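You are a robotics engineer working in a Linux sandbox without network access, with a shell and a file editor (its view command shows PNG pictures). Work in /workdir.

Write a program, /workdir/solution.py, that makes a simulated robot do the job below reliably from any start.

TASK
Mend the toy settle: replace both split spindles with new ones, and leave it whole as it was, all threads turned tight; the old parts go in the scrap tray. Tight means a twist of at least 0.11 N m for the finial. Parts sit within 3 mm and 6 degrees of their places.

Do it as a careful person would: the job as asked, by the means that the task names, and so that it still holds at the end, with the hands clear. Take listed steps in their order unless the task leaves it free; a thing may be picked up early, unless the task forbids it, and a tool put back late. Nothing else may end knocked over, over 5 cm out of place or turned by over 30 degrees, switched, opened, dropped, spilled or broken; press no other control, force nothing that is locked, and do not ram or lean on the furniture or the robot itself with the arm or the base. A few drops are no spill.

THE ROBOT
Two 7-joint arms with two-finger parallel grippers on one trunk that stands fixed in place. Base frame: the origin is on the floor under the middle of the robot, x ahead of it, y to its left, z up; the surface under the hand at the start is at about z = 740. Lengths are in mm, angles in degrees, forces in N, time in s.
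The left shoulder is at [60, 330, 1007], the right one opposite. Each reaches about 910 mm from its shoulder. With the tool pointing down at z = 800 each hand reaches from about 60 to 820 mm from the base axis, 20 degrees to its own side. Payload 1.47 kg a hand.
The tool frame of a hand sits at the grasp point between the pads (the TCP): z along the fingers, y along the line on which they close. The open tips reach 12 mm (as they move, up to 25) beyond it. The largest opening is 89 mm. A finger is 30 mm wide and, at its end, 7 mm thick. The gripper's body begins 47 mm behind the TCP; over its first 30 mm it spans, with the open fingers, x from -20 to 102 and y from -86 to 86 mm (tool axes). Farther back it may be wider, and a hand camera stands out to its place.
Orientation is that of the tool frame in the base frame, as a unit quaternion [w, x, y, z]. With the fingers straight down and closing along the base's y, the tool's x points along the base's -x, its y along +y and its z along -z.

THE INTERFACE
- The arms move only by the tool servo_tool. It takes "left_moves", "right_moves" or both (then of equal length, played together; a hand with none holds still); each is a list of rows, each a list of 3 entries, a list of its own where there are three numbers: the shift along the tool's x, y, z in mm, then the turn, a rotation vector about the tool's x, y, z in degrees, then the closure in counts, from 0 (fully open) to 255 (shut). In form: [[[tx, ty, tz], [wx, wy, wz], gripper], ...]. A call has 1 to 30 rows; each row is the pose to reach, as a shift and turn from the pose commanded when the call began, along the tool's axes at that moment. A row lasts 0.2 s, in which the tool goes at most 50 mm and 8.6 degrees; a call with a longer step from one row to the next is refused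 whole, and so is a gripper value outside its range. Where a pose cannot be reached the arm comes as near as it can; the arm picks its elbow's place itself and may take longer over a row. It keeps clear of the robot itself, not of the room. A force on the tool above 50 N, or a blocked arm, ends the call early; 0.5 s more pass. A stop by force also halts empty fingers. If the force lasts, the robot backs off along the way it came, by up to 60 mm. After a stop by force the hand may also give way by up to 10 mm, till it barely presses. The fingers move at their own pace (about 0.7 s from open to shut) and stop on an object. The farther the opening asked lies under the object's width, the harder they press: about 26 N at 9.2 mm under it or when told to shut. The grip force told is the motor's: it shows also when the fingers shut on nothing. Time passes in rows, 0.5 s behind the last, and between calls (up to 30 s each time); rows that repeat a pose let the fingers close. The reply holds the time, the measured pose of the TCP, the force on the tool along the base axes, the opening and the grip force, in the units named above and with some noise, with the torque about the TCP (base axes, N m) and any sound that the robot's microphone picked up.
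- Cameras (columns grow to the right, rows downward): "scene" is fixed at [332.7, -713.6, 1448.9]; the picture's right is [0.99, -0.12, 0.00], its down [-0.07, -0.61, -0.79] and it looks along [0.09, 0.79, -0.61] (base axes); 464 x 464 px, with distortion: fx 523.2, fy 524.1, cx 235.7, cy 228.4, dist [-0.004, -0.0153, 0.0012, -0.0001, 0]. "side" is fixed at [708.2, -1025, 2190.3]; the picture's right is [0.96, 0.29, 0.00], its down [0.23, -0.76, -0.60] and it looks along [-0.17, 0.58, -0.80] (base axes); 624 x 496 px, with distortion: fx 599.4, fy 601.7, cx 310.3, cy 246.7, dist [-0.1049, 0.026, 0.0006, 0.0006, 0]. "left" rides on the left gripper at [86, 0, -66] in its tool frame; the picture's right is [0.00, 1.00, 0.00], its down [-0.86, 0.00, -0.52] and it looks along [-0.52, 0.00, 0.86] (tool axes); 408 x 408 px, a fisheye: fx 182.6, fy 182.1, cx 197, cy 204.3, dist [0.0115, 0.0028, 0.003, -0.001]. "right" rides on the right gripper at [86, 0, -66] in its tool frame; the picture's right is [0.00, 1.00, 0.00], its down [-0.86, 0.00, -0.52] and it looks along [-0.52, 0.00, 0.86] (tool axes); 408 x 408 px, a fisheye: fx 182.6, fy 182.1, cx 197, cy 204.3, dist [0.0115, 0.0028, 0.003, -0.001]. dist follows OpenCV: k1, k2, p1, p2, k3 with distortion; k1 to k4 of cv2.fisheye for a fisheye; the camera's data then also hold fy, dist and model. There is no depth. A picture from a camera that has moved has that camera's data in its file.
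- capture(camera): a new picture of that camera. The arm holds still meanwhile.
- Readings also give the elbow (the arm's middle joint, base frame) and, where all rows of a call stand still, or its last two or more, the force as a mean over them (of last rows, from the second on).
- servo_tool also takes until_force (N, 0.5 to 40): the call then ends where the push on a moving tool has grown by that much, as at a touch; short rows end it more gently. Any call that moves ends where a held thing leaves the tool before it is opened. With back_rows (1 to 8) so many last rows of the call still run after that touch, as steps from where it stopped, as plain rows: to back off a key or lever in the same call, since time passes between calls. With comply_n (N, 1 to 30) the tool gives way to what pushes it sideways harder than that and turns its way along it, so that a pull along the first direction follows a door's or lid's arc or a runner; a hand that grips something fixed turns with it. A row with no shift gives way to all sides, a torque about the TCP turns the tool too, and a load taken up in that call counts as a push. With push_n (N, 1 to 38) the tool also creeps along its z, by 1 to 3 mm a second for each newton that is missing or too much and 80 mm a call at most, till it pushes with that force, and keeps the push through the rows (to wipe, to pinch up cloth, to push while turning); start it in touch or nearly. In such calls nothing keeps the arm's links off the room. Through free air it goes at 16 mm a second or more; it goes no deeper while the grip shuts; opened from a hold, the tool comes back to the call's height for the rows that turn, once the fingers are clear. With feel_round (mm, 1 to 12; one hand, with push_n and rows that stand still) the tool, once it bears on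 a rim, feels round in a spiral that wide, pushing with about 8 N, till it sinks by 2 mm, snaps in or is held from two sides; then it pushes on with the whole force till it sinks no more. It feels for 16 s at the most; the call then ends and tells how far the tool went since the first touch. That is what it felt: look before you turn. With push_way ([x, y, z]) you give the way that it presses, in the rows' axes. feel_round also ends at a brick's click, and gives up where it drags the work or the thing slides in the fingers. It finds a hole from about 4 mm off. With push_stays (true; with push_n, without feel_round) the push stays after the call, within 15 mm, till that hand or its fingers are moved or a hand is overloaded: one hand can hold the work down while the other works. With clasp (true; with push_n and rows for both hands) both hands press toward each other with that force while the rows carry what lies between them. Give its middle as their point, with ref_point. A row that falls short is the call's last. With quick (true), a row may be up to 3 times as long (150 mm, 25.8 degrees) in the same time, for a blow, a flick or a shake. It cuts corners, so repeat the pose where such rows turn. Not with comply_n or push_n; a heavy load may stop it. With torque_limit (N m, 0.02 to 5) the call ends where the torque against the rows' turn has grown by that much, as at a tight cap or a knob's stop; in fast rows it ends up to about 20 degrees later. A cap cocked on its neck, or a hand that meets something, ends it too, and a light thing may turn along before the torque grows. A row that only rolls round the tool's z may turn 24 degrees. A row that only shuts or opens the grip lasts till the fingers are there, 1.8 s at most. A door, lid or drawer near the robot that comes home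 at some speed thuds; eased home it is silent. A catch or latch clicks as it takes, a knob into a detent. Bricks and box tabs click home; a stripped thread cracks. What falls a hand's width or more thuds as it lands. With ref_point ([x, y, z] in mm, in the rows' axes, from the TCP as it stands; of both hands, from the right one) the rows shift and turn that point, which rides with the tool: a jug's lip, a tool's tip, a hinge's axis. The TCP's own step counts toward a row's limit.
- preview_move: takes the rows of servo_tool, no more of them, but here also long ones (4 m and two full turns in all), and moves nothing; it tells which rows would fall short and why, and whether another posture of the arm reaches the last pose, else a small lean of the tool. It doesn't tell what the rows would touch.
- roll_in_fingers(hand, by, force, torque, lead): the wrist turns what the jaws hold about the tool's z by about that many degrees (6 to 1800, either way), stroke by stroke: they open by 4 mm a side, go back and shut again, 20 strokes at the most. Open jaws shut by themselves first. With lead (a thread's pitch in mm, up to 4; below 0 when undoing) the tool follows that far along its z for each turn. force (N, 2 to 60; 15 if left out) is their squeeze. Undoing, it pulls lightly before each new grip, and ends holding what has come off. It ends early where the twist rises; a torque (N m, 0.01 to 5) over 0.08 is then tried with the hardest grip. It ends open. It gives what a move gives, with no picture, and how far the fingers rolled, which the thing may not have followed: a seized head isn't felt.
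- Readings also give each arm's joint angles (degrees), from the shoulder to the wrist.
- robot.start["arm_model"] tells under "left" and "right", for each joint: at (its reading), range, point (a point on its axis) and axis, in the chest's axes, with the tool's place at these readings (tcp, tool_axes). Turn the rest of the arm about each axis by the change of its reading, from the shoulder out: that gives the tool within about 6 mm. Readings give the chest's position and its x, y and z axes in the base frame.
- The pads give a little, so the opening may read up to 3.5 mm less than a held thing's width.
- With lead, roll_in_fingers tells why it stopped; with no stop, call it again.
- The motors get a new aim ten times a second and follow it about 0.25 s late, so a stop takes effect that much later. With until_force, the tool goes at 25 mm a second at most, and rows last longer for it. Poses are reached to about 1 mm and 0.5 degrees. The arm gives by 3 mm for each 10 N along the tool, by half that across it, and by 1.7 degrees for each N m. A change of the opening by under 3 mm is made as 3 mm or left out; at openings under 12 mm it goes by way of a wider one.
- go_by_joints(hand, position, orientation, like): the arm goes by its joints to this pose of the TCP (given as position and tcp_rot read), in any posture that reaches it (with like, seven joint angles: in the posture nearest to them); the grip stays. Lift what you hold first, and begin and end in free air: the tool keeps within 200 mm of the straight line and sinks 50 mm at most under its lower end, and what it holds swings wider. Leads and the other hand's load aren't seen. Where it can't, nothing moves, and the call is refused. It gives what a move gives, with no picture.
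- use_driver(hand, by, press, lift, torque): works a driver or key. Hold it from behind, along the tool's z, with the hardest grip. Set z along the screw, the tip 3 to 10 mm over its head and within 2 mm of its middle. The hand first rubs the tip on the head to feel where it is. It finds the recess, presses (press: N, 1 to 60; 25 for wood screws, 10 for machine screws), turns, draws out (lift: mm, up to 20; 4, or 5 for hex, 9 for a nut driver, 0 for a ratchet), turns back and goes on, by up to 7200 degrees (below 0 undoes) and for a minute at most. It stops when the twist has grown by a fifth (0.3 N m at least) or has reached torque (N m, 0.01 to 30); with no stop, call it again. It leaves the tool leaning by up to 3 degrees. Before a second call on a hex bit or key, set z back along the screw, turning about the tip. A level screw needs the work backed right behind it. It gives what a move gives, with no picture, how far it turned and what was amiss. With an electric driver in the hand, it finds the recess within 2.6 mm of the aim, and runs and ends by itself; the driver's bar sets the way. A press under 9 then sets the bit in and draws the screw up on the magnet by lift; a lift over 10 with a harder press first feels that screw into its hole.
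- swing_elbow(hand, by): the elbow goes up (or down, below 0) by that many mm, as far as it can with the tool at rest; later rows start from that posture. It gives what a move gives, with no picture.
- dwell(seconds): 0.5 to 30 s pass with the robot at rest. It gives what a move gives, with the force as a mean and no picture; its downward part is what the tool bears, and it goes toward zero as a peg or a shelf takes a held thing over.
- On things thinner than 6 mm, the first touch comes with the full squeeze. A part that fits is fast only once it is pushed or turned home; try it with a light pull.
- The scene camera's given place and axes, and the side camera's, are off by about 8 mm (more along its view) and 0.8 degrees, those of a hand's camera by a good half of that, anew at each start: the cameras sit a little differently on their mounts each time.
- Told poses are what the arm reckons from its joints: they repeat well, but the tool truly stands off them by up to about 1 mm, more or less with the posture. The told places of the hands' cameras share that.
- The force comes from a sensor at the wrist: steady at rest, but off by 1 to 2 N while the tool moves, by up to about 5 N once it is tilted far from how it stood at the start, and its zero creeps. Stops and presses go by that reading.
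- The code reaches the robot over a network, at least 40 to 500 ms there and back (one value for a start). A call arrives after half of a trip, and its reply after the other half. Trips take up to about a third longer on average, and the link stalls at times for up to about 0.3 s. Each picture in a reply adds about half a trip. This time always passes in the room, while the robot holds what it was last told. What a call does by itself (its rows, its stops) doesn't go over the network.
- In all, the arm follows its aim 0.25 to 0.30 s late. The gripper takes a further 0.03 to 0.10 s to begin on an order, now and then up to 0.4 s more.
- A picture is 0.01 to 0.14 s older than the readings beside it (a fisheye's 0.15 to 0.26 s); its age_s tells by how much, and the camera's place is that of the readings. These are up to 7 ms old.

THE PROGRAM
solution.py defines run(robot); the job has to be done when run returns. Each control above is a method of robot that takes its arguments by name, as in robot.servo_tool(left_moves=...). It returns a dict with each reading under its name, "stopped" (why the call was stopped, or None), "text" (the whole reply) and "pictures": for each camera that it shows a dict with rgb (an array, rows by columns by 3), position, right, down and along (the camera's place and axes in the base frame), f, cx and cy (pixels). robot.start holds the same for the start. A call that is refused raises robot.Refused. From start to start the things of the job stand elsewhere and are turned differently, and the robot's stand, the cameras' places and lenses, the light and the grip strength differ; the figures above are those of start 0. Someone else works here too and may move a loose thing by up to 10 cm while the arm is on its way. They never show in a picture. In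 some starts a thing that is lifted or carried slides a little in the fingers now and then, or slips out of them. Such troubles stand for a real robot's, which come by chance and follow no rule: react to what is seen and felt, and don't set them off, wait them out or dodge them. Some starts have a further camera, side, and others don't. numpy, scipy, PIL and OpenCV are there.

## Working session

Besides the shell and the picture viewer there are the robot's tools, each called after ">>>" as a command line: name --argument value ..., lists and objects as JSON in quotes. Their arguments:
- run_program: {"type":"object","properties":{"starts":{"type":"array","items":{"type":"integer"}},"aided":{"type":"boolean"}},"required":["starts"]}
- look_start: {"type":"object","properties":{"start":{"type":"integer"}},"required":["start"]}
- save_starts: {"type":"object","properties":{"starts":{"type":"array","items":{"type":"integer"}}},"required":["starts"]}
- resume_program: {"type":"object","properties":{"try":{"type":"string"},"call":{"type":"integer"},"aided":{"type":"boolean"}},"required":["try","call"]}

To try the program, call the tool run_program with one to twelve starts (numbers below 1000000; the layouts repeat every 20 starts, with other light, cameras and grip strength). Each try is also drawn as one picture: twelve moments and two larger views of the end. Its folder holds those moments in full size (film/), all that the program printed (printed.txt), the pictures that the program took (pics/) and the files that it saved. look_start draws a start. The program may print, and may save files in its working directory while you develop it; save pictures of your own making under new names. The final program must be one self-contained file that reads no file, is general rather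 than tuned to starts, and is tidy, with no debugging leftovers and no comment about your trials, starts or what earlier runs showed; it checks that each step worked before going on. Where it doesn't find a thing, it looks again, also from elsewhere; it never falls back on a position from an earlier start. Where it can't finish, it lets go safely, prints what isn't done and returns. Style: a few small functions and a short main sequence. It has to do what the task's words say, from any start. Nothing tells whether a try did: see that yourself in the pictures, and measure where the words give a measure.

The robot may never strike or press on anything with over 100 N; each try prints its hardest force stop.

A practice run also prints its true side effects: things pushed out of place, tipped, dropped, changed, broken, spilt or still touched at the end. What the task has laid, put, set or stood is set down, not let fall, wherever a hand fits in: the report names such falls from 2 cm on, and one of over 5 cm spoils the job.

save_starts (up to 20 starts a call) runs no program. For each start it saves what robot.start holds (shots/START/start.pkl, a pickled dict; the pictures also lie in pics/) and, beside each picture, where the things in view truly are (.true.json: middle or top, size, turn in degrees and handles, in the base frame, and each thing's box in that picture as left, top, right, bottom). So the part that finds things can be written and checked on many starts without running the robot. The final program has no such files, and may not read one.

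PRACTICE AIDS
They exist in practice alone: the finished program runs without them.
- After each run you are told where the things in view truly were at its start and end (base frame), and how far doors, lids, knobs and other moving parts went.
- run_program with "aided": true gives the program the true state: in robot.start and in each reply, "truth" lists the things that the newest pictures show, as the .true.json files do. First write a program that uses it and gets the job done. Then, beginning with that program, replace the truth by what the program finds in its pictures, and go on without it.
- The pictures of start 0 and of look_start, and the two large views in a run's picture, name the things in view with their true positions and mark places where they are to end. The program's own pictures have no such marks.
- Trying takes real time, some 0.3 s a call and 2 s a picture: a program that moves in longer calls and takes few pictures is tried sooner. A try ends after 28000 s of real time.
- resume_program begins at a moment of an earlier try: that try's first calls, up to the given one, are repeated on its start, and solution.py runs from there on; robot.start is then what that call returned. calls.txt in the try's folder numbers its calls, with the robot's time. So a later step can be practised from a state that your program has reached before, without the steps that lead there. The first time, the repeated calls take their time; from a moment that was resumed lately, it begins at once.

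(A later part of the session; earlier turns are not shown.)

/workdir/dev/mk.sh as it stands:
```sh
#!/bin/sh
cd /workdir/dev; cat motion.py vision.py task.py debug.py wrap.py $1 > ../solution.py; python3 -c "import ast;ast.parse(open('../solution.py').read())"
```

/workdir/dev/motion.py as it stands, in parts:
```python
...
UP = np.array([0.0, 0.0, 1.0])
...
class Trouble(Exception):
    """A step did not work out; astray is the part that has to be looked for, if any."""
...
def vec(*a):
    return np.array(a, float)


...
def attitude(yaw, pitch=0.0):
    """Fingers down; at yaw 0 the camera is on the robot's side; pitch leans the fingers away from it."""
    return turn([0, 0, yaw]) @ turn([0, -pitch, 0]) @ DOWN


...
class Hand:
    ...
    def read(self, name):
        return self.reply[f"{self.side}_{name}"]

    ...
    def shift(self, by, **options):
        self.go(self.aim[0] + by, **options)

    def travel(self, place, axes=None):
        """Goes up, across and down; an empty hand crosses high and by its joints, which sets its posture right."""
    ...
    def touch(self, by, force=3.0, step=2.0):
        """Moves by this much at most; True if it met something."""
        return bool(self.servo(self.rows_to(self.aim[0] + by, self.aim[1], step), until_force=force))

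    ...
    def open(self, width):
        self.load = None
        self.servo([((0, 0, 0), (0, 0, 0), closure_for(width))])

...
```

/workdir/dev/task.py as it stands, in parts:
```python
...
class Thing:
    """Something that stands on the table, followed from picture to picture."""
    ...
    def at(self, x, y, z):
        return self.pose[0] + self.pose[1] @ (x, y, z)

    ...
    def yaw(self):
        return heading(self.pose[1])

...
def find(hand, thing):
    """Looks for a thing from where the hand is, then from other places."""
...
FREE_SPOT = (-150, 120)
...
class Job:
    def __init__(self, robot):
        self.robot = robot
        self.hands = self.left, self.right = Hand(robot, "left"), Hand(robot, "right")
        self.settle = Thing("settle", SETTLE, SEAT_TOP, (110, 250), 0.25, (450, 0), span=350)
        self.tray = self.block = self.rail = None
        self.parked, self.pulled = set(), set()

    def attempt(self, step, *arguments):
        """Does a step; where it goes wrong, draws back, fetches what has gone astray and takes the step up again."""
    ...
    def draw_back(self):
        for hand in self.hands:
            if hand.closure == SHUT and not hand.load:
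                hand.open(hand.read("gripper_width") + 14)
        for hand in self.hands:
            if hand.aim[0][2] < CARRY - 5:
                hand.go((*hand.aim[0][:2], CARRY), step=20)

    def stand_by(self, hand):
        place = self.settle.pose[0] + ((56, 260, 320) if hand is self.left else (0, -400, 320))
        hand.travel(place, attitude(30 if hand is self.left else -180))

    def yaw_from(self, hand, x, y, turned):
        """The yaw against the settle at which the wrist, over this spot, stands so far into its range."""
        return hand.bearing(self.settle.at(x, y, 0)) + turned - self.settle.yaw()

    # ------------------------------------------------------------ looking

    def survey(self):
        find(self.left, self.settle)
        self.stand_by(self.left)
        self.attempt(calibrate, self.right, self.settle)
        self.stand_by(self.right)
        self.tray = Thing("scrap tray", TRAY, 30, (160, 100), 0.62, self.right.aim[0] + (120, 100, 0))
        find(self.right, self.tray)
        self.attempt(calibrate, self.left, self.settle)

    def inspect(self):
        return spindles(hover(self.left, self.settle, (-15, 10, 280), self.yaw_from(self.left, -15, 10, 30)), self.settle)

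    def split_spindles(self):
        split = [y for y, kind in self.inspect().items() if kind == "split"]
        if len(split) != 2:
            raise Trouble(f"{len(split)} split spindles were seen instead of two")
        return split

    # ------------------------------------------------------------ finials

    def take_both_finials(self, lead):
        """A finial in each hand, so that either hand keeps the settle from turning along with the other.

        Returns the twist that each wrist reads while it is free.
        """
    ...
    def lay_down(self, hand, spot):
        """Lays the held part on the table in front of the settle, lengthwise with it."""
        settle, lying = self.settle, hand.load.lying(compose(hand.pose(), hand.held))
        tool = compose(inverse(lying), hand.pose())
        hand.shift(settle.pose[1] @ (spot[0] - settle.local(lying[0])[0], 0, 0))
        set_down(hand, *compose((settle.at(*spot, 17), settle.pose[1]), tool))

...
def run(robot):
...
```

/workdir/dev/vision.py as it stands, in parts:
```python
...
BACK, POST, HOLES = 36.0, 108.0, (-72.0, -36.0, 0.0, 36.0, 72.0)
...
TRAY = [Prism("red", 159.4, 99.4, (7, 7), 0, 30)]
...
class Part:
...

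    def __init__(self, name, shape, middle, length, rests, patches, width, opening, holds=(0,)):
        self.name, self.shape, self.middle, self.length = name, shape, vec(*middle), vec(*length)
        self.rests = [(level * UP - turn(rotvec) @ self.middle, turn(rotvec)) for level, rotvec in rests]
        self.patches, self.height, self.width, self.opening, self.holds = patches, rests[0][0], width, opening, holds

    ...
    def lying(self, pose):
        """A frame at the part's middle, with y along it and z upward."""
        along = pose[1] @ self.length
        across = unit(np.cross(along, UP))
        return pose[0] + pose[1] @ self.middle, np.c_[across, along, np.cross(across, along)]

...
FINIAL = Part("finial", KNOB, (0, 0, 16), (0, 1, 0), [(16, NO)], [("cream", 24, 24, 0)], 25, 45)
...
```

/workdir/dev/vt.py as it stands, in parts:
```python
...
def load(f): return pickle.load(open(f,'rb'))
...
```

```bash
cd /workdir/dev; sed -n 420,610p task.py; echo ------; cat debug.py wrap.py inject.py x3.py lg.py
```

```text
            hand.go(tray.at(0, lane, 130))
            tray.pose = tray.confirm(hand.look())
            set_down(hand, tray.at(0, lane, 36))
        for spot in ((-30, lane, 270), (-30, 45, 200), (-30, -45, 200)):
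            view = hover(hand, tray, spot, 180, 10)
            if sum(map(self.in_tray, OLD_SPINDLE.sightings([view], tray.pose[0], 5.5, 70))) >= len(self.pulled):
                return
        raise Trouble("the split spindle does not lie in the tray", OLD_SPINDLE)

    def in_tray(self, pose):
        """Whether a spindle lies in the tray with both its ends."""
        ends = self.tray.local(pose[0] + np.outer((8, SPINDLE_LENGTH - 8), pose[1][:, 2]))
        return bool(np.all(np.abs(ends) < (80, 50, 30)))

    def take_new_spindle(self, along):
        hand, settle = self.left, self.settle
        hand.open(36)
        if self.block is None:
            self.block = Thing("spindle block", BLOCK, 26, (56, 110), 0.42, settle.at(60, 240, 0), settle.yaw())
            hand.travel(self.block.at(0, 0, 300), attitude(settle.yaw() + 270))
            settle.seen_in(find(hand, self.block))
        block = self.block
        hover(hand, block, (0, along, 270), 270)
        hover(hand, block, (0, along, 165), 270)
        hand.ease(block.at(0, along, 100))
        block.confirm(hand.look())
        grip(hand, NEW_SPINDLE, (block.at(0, along, 11), block.pose[1]))
        hand.ease(hand.aim[0] + 22 * UP)
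        hand.go((*hand.aim[0][:2], TABLE + 225))

    def fit_spindle(self, y, along):
        hand, settle = self.left, self.settle
        if not hand.load:
            self.take_new_spindle(along)
        hover(hand, settle, (120, 165, 225), 285)
        hand.go(settle.at(120, y, 205))
        hand.ease(settle.at(BACK, y, 197))
        settle.pose = settle.confirm(hand.look())
        feel_in(hand, settle.at(BACK, y, 177), settle.pose[1] @ (-8, 0, 0), 10)
        hand.press(7)
        hand.open(28)
        hand.go((*hand.aim[0][:2], 1005), step=20)
        if self.inspect()[y] != "sound":
            raise Trouble("the new spindle does not stand in its hole", NEW_SPINDLE)

    # ------------------------------------------------------------ parts that have gone astray

    def retrieve(self, part):
        """Gets a stray part back to where its step can go on: the rail to its spot, any other into its hand."""
        for hand in self.hands:
            if hand.load:
                self.lay_down(hand, FREE_SPOT)
        if part is FINIAL:
            return self.take_finial(tuple(self.settle.local(self.search(part)[0])[:2]))
        for _ in range(3):
            pose = self.search(part)
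            hand, square = self.pick_up(part, pose)
            if square:
                break
            self.lay_down(hand, FREE_SPOT)
        else:
            raise Trouble(f"the {part.name} cannot be taken squarely")
        if part is NEW_SPINDLE or part is RAIL and pose[1][2, 2] < 0.7:
            hand = self.pass_over()
        if part is NEW_SPINDLE:
            hand.travel(self.settle.at(-100, 190, 225), attitude(self.settle.yaw() + 285))
        if part is RAIL:
            self.park_rail(hand)
            self.stand_by(hand)

    def search(self, part):
        """Looks all round the settle with both cameras, if need be a second time and from other sides."""
        settle, views = self.settle, []
        for hand in self.hands:
            hand.open(60)
            self.stand_by(hand)
        for again in (False, True):
            for hand in self.hands:
                for count, (x, y, yaw) in enumerate(LOOKOUTS[hand.side]):
                    axes = attitude(settle.yaw() + (180 if again else yaw))
                    (hand.go if count else hand.travel)(settle.at(x - 40 * again, y, 260), axes)
                    views.append(hand.look())
                self.stand_by(hand)
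            settle.seen_in(views[0])
            if part is FINIAL:
                poses = [pose for pose in part.sightings(views, settle.pose[0], SEAT_TOP, 110)
                         if all(np.linalg.norm(pose[0] - settle.at(*spot, SEAT_TOP)) > 12 for spot in self.parked)]
            else:
                poses = [pose for pose in part.sightings(views, settle.pose[0]) if not self.in_tray(pose)]
            if poses:
                return poses[0]
        raise Trouble(f"the {part.name} is not to be found")

    def clearance(self, points):
        """How near these points of a hand come to the table and to the things on it."""
        settle = self.settle
        blocks = [(settle, (0, 0), (55, 125, SEAT_TOP)), (settle, (BACK, 0), (8, 116, STUD_TOP)),
                  (self.tray, (0, 0), (80, 50, 30)), (self.rail, (0, 0), (12, 125, 40)), (self.block, (0, 0), (28, 55, 26)),
                  (self.block, (0, 0), (8, 33, 120))] + [(settle, spot, (13, 13, SEAT_TOP + 32)) for spot in self.parked]
        gaps = [np.max(np.abs(thing.local(points) - (*spot, 0)) - size, axis=1).min() for thing, spot, size in blocks if thing]
        return min(*gaps, points[512:, 2].min() - TABLE)

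    def best_grip(self, part, pose):
        """The hand and its pose for the least awkward grip that is clear and in reach, and whether it is square."""
        ways, points = [], gripper_points(part.opening)
        for awkward, tool in part.grips():
            place, axes = compose(part.lying(pose), tool)
            room = place + points @ axes.T
            gap, outward = self.clearance(room), np.max(self.settle.local(room) @ (1, 0, -1))
            if gap > 1:
                cost = awkward + 10 / gap + max(outward - 150, 0) / 15
                ways += [(cost + (hand is self.left) * 3, hand, (place, axes), not awkward) for hand in self.hands]
        for _, hand, (place, axes), square in sorted(ways, key=first):
            wound_up = abs(wrap(lean_and_yaw(axes)[1] - hand.bearing(place))) < (60 if part is RAIL else 15)
            if not wound_up and all(hand.posture(vec(*place[:2], z), axes) is not None for z in (place[2], CARRY + 20)):
                return hand, (place, axes), square and hand is self.right
        raise Trouble(f"no hand can get at the {part.name}")

    def pick_up(self, part, pose):
        """Takes a part from the table; returns the hand, and whether it is the right hand with a square grip."""
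        if part is RAIL:
            self.rail = None
        hand, (place, axes), square = self.best_grip(part, pose)
        hand.open(part.opening)
        hand.travel((*place[:2], TABLE + 260), axes)
        hand.ease(place + 25 * UP)
        if hand.touch(-25 * UP, step=1):
            hand.shift(2 * UP)
        grip(hand, part, pose, 20 if part is RAIL else 3)
        in_front = part is RAIL and self.settle.local(place)[0] < -55
        hand.ease(hand.aim[0] + 20 * UP)
        hand.shift((0 if in_front else 210) * UP)
        return hand, square

    def lay_down(self, hand, spot):
        """Lays the held part on the table in front of the settle, lengthwise with it."""
        settle, lying = self.settle, hand.load.lying(compose(hand.pose(), hand.held))
        tool = compose(inverse(lying), hand.pose())
        hand.shift(settle.pose[1] @ (spot[0] - settle.local(lying[0])[0], 0, 0))
        set_down(hand, *compose((settle.at(*spot, 17), settle.pose[1]), tool))

    def pass_over(self):
        """The right hand tips its part upright, and the left takes it from above; returns the left."""
        giver, taker, part = self.right, self.left, self.right.load
        roll = 90 * np.sign(giver.held[1][1, 2] + 0.01) if part is RAIL else 0
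        place, yaw = self.settle.at(-150, 0, 190), self.settle.yaw() + 110
        giver.travel(place)
        giver.go(place, attitude(yaw - roll))
        giver.go(place, attitude(yaw, 90) @ turn([0, 0, roll]))
        pose = compose(giver.pose(), giver.held)
        axes = attitude(yaw + 90 if roll > 0 else yaw - 90)
        place = pose[0] + pose[1] @ part.middle + (30 * axes[:, 0] + 14 * UP if part is RAIL else 34.5 * UP)
        taker.open(part.opening + 10)
        taker.travel(place + 80 * UP, axes)
        taker.ease(place)
        grip(taker, part, pose)
        giver.open(part.opening)
        giver.shift(-70 * giver.aim[1][:, 2])
        self.stand_by(giver)
        return taker


def run(robot):
    job = Job(robot)
    try:
        job.survey()
        split = job.attempt(job.split_spindles)
        job.attempt(job.loosen_finials)
        for y in (-POST, POST):
            job.attempt(job.take_off_finial, y)
        job.attempt(job.take_off_rail)
        for y, lane in zip(split, (-16, 16)):
            job.attempt(job.scrap_spindle, y, lane)
        job.stand_by(job.right)
        for y, along in zip(split, (25, -25)):
            job.attempt(job.fit_spindle, y, along)
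        job.attempt(job.put_on_rail)
        for y in (-POST, POST):
            job.attempt(job.put_on_finial, y)
        job.attempt(job.tighten_finials)
        print("done")
    except (Trouble, robot.Refused) as why:
        print("not finished:", why)
        job.left.load = job.right.load = None
        robot.dwell(seconds=3)
        job.left.look(), job.right.look()
        robot.capture(camera="scene")
------

import time as _time, pickle as _pickle
class Guard:
    """development wrapper: watchdog, log, saved pictures"""
    def __init__(s,robot,calls=500,secs=1200):
        s._r=robot; s._n=0; s._t0=_time.time(); s._calls=calls; s._secs=secs; s.Refused=robot.Refused; s.k=0; s.tag=''; s.extra=None; s.cur='left'
        s.start=dict(robot.start)
        if 'left_position' not in s.start: s.start.update(robot.dwell(seconds=0.5))
        if 'arm_model' not in s.start: s.start['arm_model']={'left':{'point':[[60,330,0]]},'right':{'point':[[60,-330,0]]}}
        s.last=s.start; s.log=open('log.txt','w')
    def __getattr__(s,name):
        f=getattr(s._r,name)
        def call(**k):
            s._n+=1
            if s._n>s._calls or _time.time()-s._t0>s._secs: raise SystemExit('watchdog')
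            rep=f(**k)
            if name=='capture':
                _pickle.dump({'pic':rep['pictures'][k['camera']],'cam':k['camera'],'truth':rep.get('truth'),'extra':getattr(s,'extra',None),'read':{a:b for a,b in s.last.items() if a!='pictures'}},open(f'snap_{s.k:03d}_{s.tag}.pkl','wb'))
                s.log.write(f'{s._n} capture {k["camera"]} snap_{s.k:03d}_{s.tag}\n'); s.k+=1; s.truth=rep.get('truth')
            elif 'left_position' in rep:
                s.last=rep
                for h in ('left','right'):
                    if h+'_moves' in k or k.get('hand')==h or name=='dwell' and h==s.cur:
                        s.cur=h
                        extra=' | '.join(l for l in rep['text'].split('\n') if not any(l.startswith(x) for x in('left_','right_','chest','t:','left joints allow','right joints allow')))
                        opts={a:b for a,b in k.items() if not a.endswith('_moves') and a!='hand'}
                        s.log.write(f"{s._n} {name[:5]} {opts or ''} t={rep['t']} rt={_time.time()-s._t0:.0f} {h[0]} {rep[h+'_position']} q{rep[h+'_tcp_rot']} F{rep[h+'_ft_force']} T{rep[h+'_ft_torque']} w{rep[h+'_gripper_width']}/{rep[h+'_finger_force']} el{rep[h+'_elbow']} J{rep[h+'_joint angles']} {extra}\n")
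            if rep.get('truth'):
                s.truth=rep['truth']
                line='; '.join('%s %s %s %s'%(t['name'][:6],[int(c) for c in t['centre']],int(t['yaw']),t['tilt']) for t in rep['truth'] if 'centre' in t and t['name'] in ALL+('spindle block','scrap tray'))
                items=set(line.split('; ')); new=items-getattr(s,'_seen',set()); s._seen=items
                if new: s.log.write('      T '+'; '.join(sorted(new))+'\n')
            s.log.flush()
            return rep
        return call
def snap(robot,cam,tag):
    _time.sleep(0.3); robot.tag=tag; return robot.capture(camera=cam)
def tr(rep,name): return [t for t in rep['truth'] if t['name']==name]
def ptruth(rep,*names):
    print('   ','; '.join('%s %s %s %s'%(t['name'][:8],t['centre'],t['yaw'],t['tilt']) for t in rep['truth'] if t['name'] in names))
ALL=('finial','toy settle seat','crest rail','split spindle','cream spindle')
def settle_true(rep):
    P=np.array([t['centre'][:2] for t in rep['truth'] if 'spindle' in t['name'] and abs(t['centre'][2]-867)<2])
    s=tr(rep,'toy settle seat')[0]; yaw=s['yaw']+90
    B=turn([0,0,yaw]); c=np.array(s['centre'][:2]+[0])+B@[36,0,0]
    k=np.round((P-c[:2])@B[:2,1]/36)*36
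    c[:2]=np.mean(np.vstack([P-k[:,None]*B[:2,1],c[:2]]),0)
    return c,yaw,B
def show(h,tag=''):
    print(tag,'t',h.reply['t'],h.read('position'),'F',h.read('ft_force'),'T',h.read('ft_torque'),'w',h.read('gripper_width'),h.read('finger_force'),'el',h.read('elbow'),'J',h.read('joint angles'),(h.reply['stopped'] or '')[:60])
def hands(robot):
    L,R=Hand(robot,'left'),Hand(robot,'right')
    for h in (L,R): h.closure=255 if h.read('finger_force')>5 else closure_for(h.read('gripper_width'))
    return L,R

import sys as _sys, traceback as _tb
_run, _fit = run, fit
_G = [None]
def _caller(skip=2):
    names=[f.name for f in _tb.extract_stack()[:-skip] if not f.name.startswith(('<','_')) and f.name not in('run','look','call','fit')]
    return '.'.join(names[-3:])
def fit(shape,pose,views,slack,*a,**k):
    p,s=_fit(shape,pose,views,slack,*a,**k)
    name=[n for n in ('SETTLE','SEAT','LOOSE_RAIL','BLOCK','TRAY','KNOB') if globals()[n] is shape]
    if s>0.2 or not ('seen_in' in _caller() or 'sightings' in _caller()):
        _G[0].log.write('      fit %s %s %s %s %.2f%s\n'%(_caller().split('.')[-1],name[0] if name else '?',np.round(p[0],1).tolist(),np.round(turn_of(p[1]),1).tolist(),s,' mount %s'%np.round(views[0].hand.mount,2).tolist() if k.get('calibrate') else ''))
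    return p,s
_look=Hand.look
def _look2(self):
    _G[0].tag=_caller(1); _G[0].extra={'mount':self.mount,'camera':self.camera}
    return _look(self)
Hand.look=_look2
_init=Trouble.__init__
def _tinit(self,*a):
    _init(self,*a); _G[0].log.write('!!! TROUBLE %s in %s\n'%(a[0],_caller(1))); print('   (trouble t=%s call %d: %s in %s)'%(_G[0].last['t'],_G[0]._n,a[0],_caller(1)))
Trouble.__init__=_tinit
def run(robot):
    _G[0]=Guard(robot,CALLS,SECS)
    _run(_G[0])
    print('t',_G[0].last['t'],'calls',_G[0]._n,'real',int(_time.time()-_G[0]._t0))
CALLS,SECS=1500,3600

_best=Job.best_grip
def _best2(self,part,pose):
    m,A=part.lying(pose); T=[t for t in (_G[0].__dict__.get('truth') or []) if 'centre' in t]
    near=min(T,key=lambda t:np.linalg.norm(vec(*t['centre'])-m)) if T else None
    print('   seen',part.name,self.settle.local(m).round(0),'yaw %.0f slope %.0f up %.2f'%(heading(A),np.degrees(np.arcsin(A[2,1])),pose[1][2,2]),near and (near['name'],(vec(*near['centre'])-m).round(1)))
    hand,tool,square=_best(self,part,pose); rel=compose(inverse((m,A)),tool); lean,yaw=lean_and_yaw(rel[1])
    print('   grip',hand.side,square,rel[0].round(0),'lean',lean.round(0),'yaw %.0f'%yaw,'call',_G[0]._n)
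    return hand,tool,square
Job.best_grip=_best2

# dev only: lets go of a carried part at a chosen length of its way
_servo=Hand.servo
PLAN={'way':None,'gone':0.0}
def _servo2(self,rows,**options):
    if not self.load or PLAN['way'] is None or options: return _servo(self,rows,**options)
    lengths=[PLAN['gone']+np.linalg.norm(r[0]) for r in rows]
    k=[i for i,l in enumerate(lengths) if l>PLAN['way']]
    if not k:
        PLAN['gone']=lengths[-1]; return _servo(self,rows,**options)
    k=k[0]; wide=closure_for(self.width+7); PLAN['way']=None
    rows=[(r[0],r[1],SHUT if i<k else wide) for i,r in enumerate(rows[:k+2])]
    rows.append(rows[-1]); part=self.load; self.load=None
    _servo(self,rows); _G[0].log.write('### DROP at %s\n'%np.round(self.pose()[0]))
    self.shut()
    raise Trouble(f"the {part.name} slipped out of the {self.side} hand (injected)",part)
Hand.servo=_servo2
def arm(way): PLAN.update(way=way,gone=0.0)
CALLS,SECS=600,1500
def _run(robot):
    rng=np.random.default_rng(int(abs(robot.start['left_position'][0]*977+robot.start['right_position'][1]*131)))
    job=Job(robot); L,R=job.hands; settle=job.settle
    job.survey()
    job.take_new_spindle(25)
    arm(rng.uniform(100,330))
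    try:
        hover(L, settle, (120, 165, 225), 285); L.go(settle.at(120,-72,205)); L.go(settle.at(120,100,205))
    except Trouble as why: print(why)
    try:
        job.draw_back(); job.retrieve(NEW_SPINDLE)
        L.look(); R.look(); robot.capture(camera='scene')
        t=min(tr({'truth':robot.truth},'cream spindle'),key=lambda t:np.linalg.norm(vec(*t['centre'])-L.aim[0]))
        print('held',(vec(*t['centre'])-L.pose()[0])@L.pose()[1],t['tilt'])
        hover(L,job.block,(0,25,225),270)
        feel_in(L, job.block.at(0,25,100), vec(-8,0,0), 10); L.press(7); L.open(28); L.shift(100*UP); L.look()
    except (Trouble,robot.Refused) as why: print('FAILED',why)
import sys,re
# lg.py run from to : compact log
f,a,b=sys.argv[1],int(sys.argv[2]),int(sys.argv[3]); n=0
import glob
for l in open(glob.glob(f'/workdir/runs/{f}/log.txt')[0]):
    m=re.match(r'(\d+) ',l)
    if m: n=int(m.group(1))
    if a<=n<=b:
        if len(sys.argv)<5: l=re.sub(r' rt=\d+| el\[.*?\]| J\[.*?\]| q\[.*?\]','',l)
        l=re.sub(r'the commanded pose now.*|\{.seconds.: 0.5\}','',l).replace(', ',' ')
        print(l.rstrip()[:420])
```

```bash
cd /workdir/dev; cp task.py task_v4.py; cp motion.py motion_v4.py; cp vision.py vision_v4.py
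python3 - <<'E'
s=open('task.py').read()
a=s.index('def run(robot):')
s=s[:a]+'''def run(robot):
    job = Job(robot)
    steps = [("finding the split spindles", job.survey), ("taking the settle apart", job.take_apart),
             ("putting the split spindles in the tray", job.scrap_spindles),
             ("fitting the new spindles", job.fit_spindles), ("putting the rail and the finials back", job.put_together),
             ("tightening the finials", job.finish)]
    for count, (_, step) in enumerate(steps):
        try:
            step()
        except (Trouble, robot.Refused) as why:
            print(f"Stopped: {why}. Not done: {', '.join(map(first, steps[count:]))}.")
            return job.let_go()
    print("The settle is mended.")
'''
s=s.replace('''        self.parked, self.pulled = set(), set()

''','''        self.split, self.parked, self.pulled = [], set(), set()

    def survey(self):
        find(self.left, self.settle)
        self.stand_by(self.left)
        self.attempt(calibrate, self.right, self.settle)
        self.stand_by(self.right)
        self.tray = Thing("scrap tray", TRAY, 30, (160, 100), 0.62, self.right.aim[0] + (120, 100, 0))
        find(self.right, self.tray)
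        self.attempt(calibrate, self.left, self.settle)
        self.split = self.attempt(self.split_spindles)

    def take_apart(self):
        self.attempt(self.loosen_finials)
        for y in (-POST, POST):
            self.attempt(self.take_off_finial, y)
        self.attempt(self.take_off_rail)

    def scrap_spindles(self):
        for y, lane in zip(self.split, (-16, 16)):
            self.attempt(self.scrap_spindle, y, lane)
        self.attempt(self.stand_by, self.right)

    def fit_spindles(self):
        for y, along in zip(self.split, (25, -25)):
            self.attempt(self.fit_spindle, y, along)

    def put_together(self):
        self.attempt(self.put_on_rail)
        for y in (-POST, POST):
            self.attempt(self.put_on_finial, y)

    def finish(self):
        self.attempt(self.tighten_finials)
        self.attempt(self.check_spindles)

    # ------------------------------------------------------------ getting out of trouble

''')
a=s.index('''    def survey(self):
        find(self.left, self.settle)''', s.index('# ------------------------------------------------------------ looking'))
b=s.index('    def inspect(self):')
s=s[:a]+s[b:]
s=s.replace('''        return split

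''','''        return split

    def check_spindles(self):
        self.stand_by(self.right)
        if set(self.inspect().values()) != {"sound"}:
            raise Trouble("not all spindles are seen to be sound")

''')
s=s.replace('''    def stand_by(self, hand):
''','''    def put_aside(self, hand):
        """Sets whatever the hand holds on the free table in front of the settle."""
        if hand.load:
            hand.travel(self.settle.at(*FREE_SPOT, 130), attitude(self.settle.yaw() + 90))
            hand.touch(-125 * UP, step=5)
            hand.open(hand.load.opening)
            hand.shift(130 * UP)

    def let_go(self):
        try:
            self.draw_back()
            for hand in self.hands:
                self.put_aside(hand)
                self.stand_by(hand)
        except (Trouble, self.robot.Refused) as why:
            print(f"The hands may not be clear: {why}.")

    def stand_by(self, hand):
''')
s=s.replace('''        for hand in self.hands:
            if hand.load:
                self.lay_down(hand, FREE_SPOT)
        if part is FINIAL:''','''        for hand in self.hands:
            self.put_aside(hand)
        if part is FINIAL:''')
open('task.py','w').write(s)
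v=open('vision.py').read()
v=v.replace('''shape, middle, length, rests''','''shape, middle, axis, rests''').replace('''self.middle, self.length = name, shape, vec(*middle), vec(*length)''','''self.middle, self.axis = name, shape, vec(*middle), vec(*axis)''').replace('pose[1] @ self.length','pose[1] @ self.axis')
open('vision.py','w').write(v)
E
grep -n "length" vision.py | head -20; sh mk.sh; cat slips2.py | head -50
```

```text
8:    def __init__(self, paint, depth, length, radii, bottom, top, at=(0, 0, 0)):
15:                             sy * (length / 2 - radius) + radius * np.sin(angle)))
270:    A patch is a rectangle of one paint: (paint, width, length, place along the thing).
273:    half = int(max(np.hypot(width, length) / 2 + abs(along) + 15 for _, width, length, along in patches) / cell)
281:        for paint, width, length, along in patches:
282:            beyond = np.max(np.abs(local - (0, along)) - (width / 2, length / 2), axis=2)
304:    rests are the ways in which it may lie, lengthwise along y: (height of its middle, turn); patches are what shows
import sys,re,glob,pickle,numpy as np
for f in sorted(glob.glob('/workdir/runs/0[12]*/log.txt')):
    t=open(f).read()
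    if not re.search(r'!!!.*slipped(?!.*injected)',t) and not f.endswith('021_start50/log.txt'): continue
    fs=sorted(glob.glob(f[:-7]+'snap*'))[-3:]; T={}
    for g in fs:
        for x in pickle.load(open(g,'rb'))['truth'] or []:
            if 'centre' in x: T[(x['name'],tuple(np.round(np.array(x['centre'])/5)))]=x
    T=list(T.values()); s=[x for x in T if x['name']=='toy settle seat']
    if not s: print(f,'no seat'); continue
    s=np.array(s[0]['centre'][:2]+[740])
    print(f[14:-8],re.findall(r'!!!.*slipped.* in (.*)',t)[:1],[(x['name'][:6],(np.array(x['centre'])-s).astype(int).tolist(),int(x['yaw']),x['tilt']) for x in T if x['name']=='crest rail' or x['name'] in('finial','split spindle','cream spindle') and x['tilt']>10])
```

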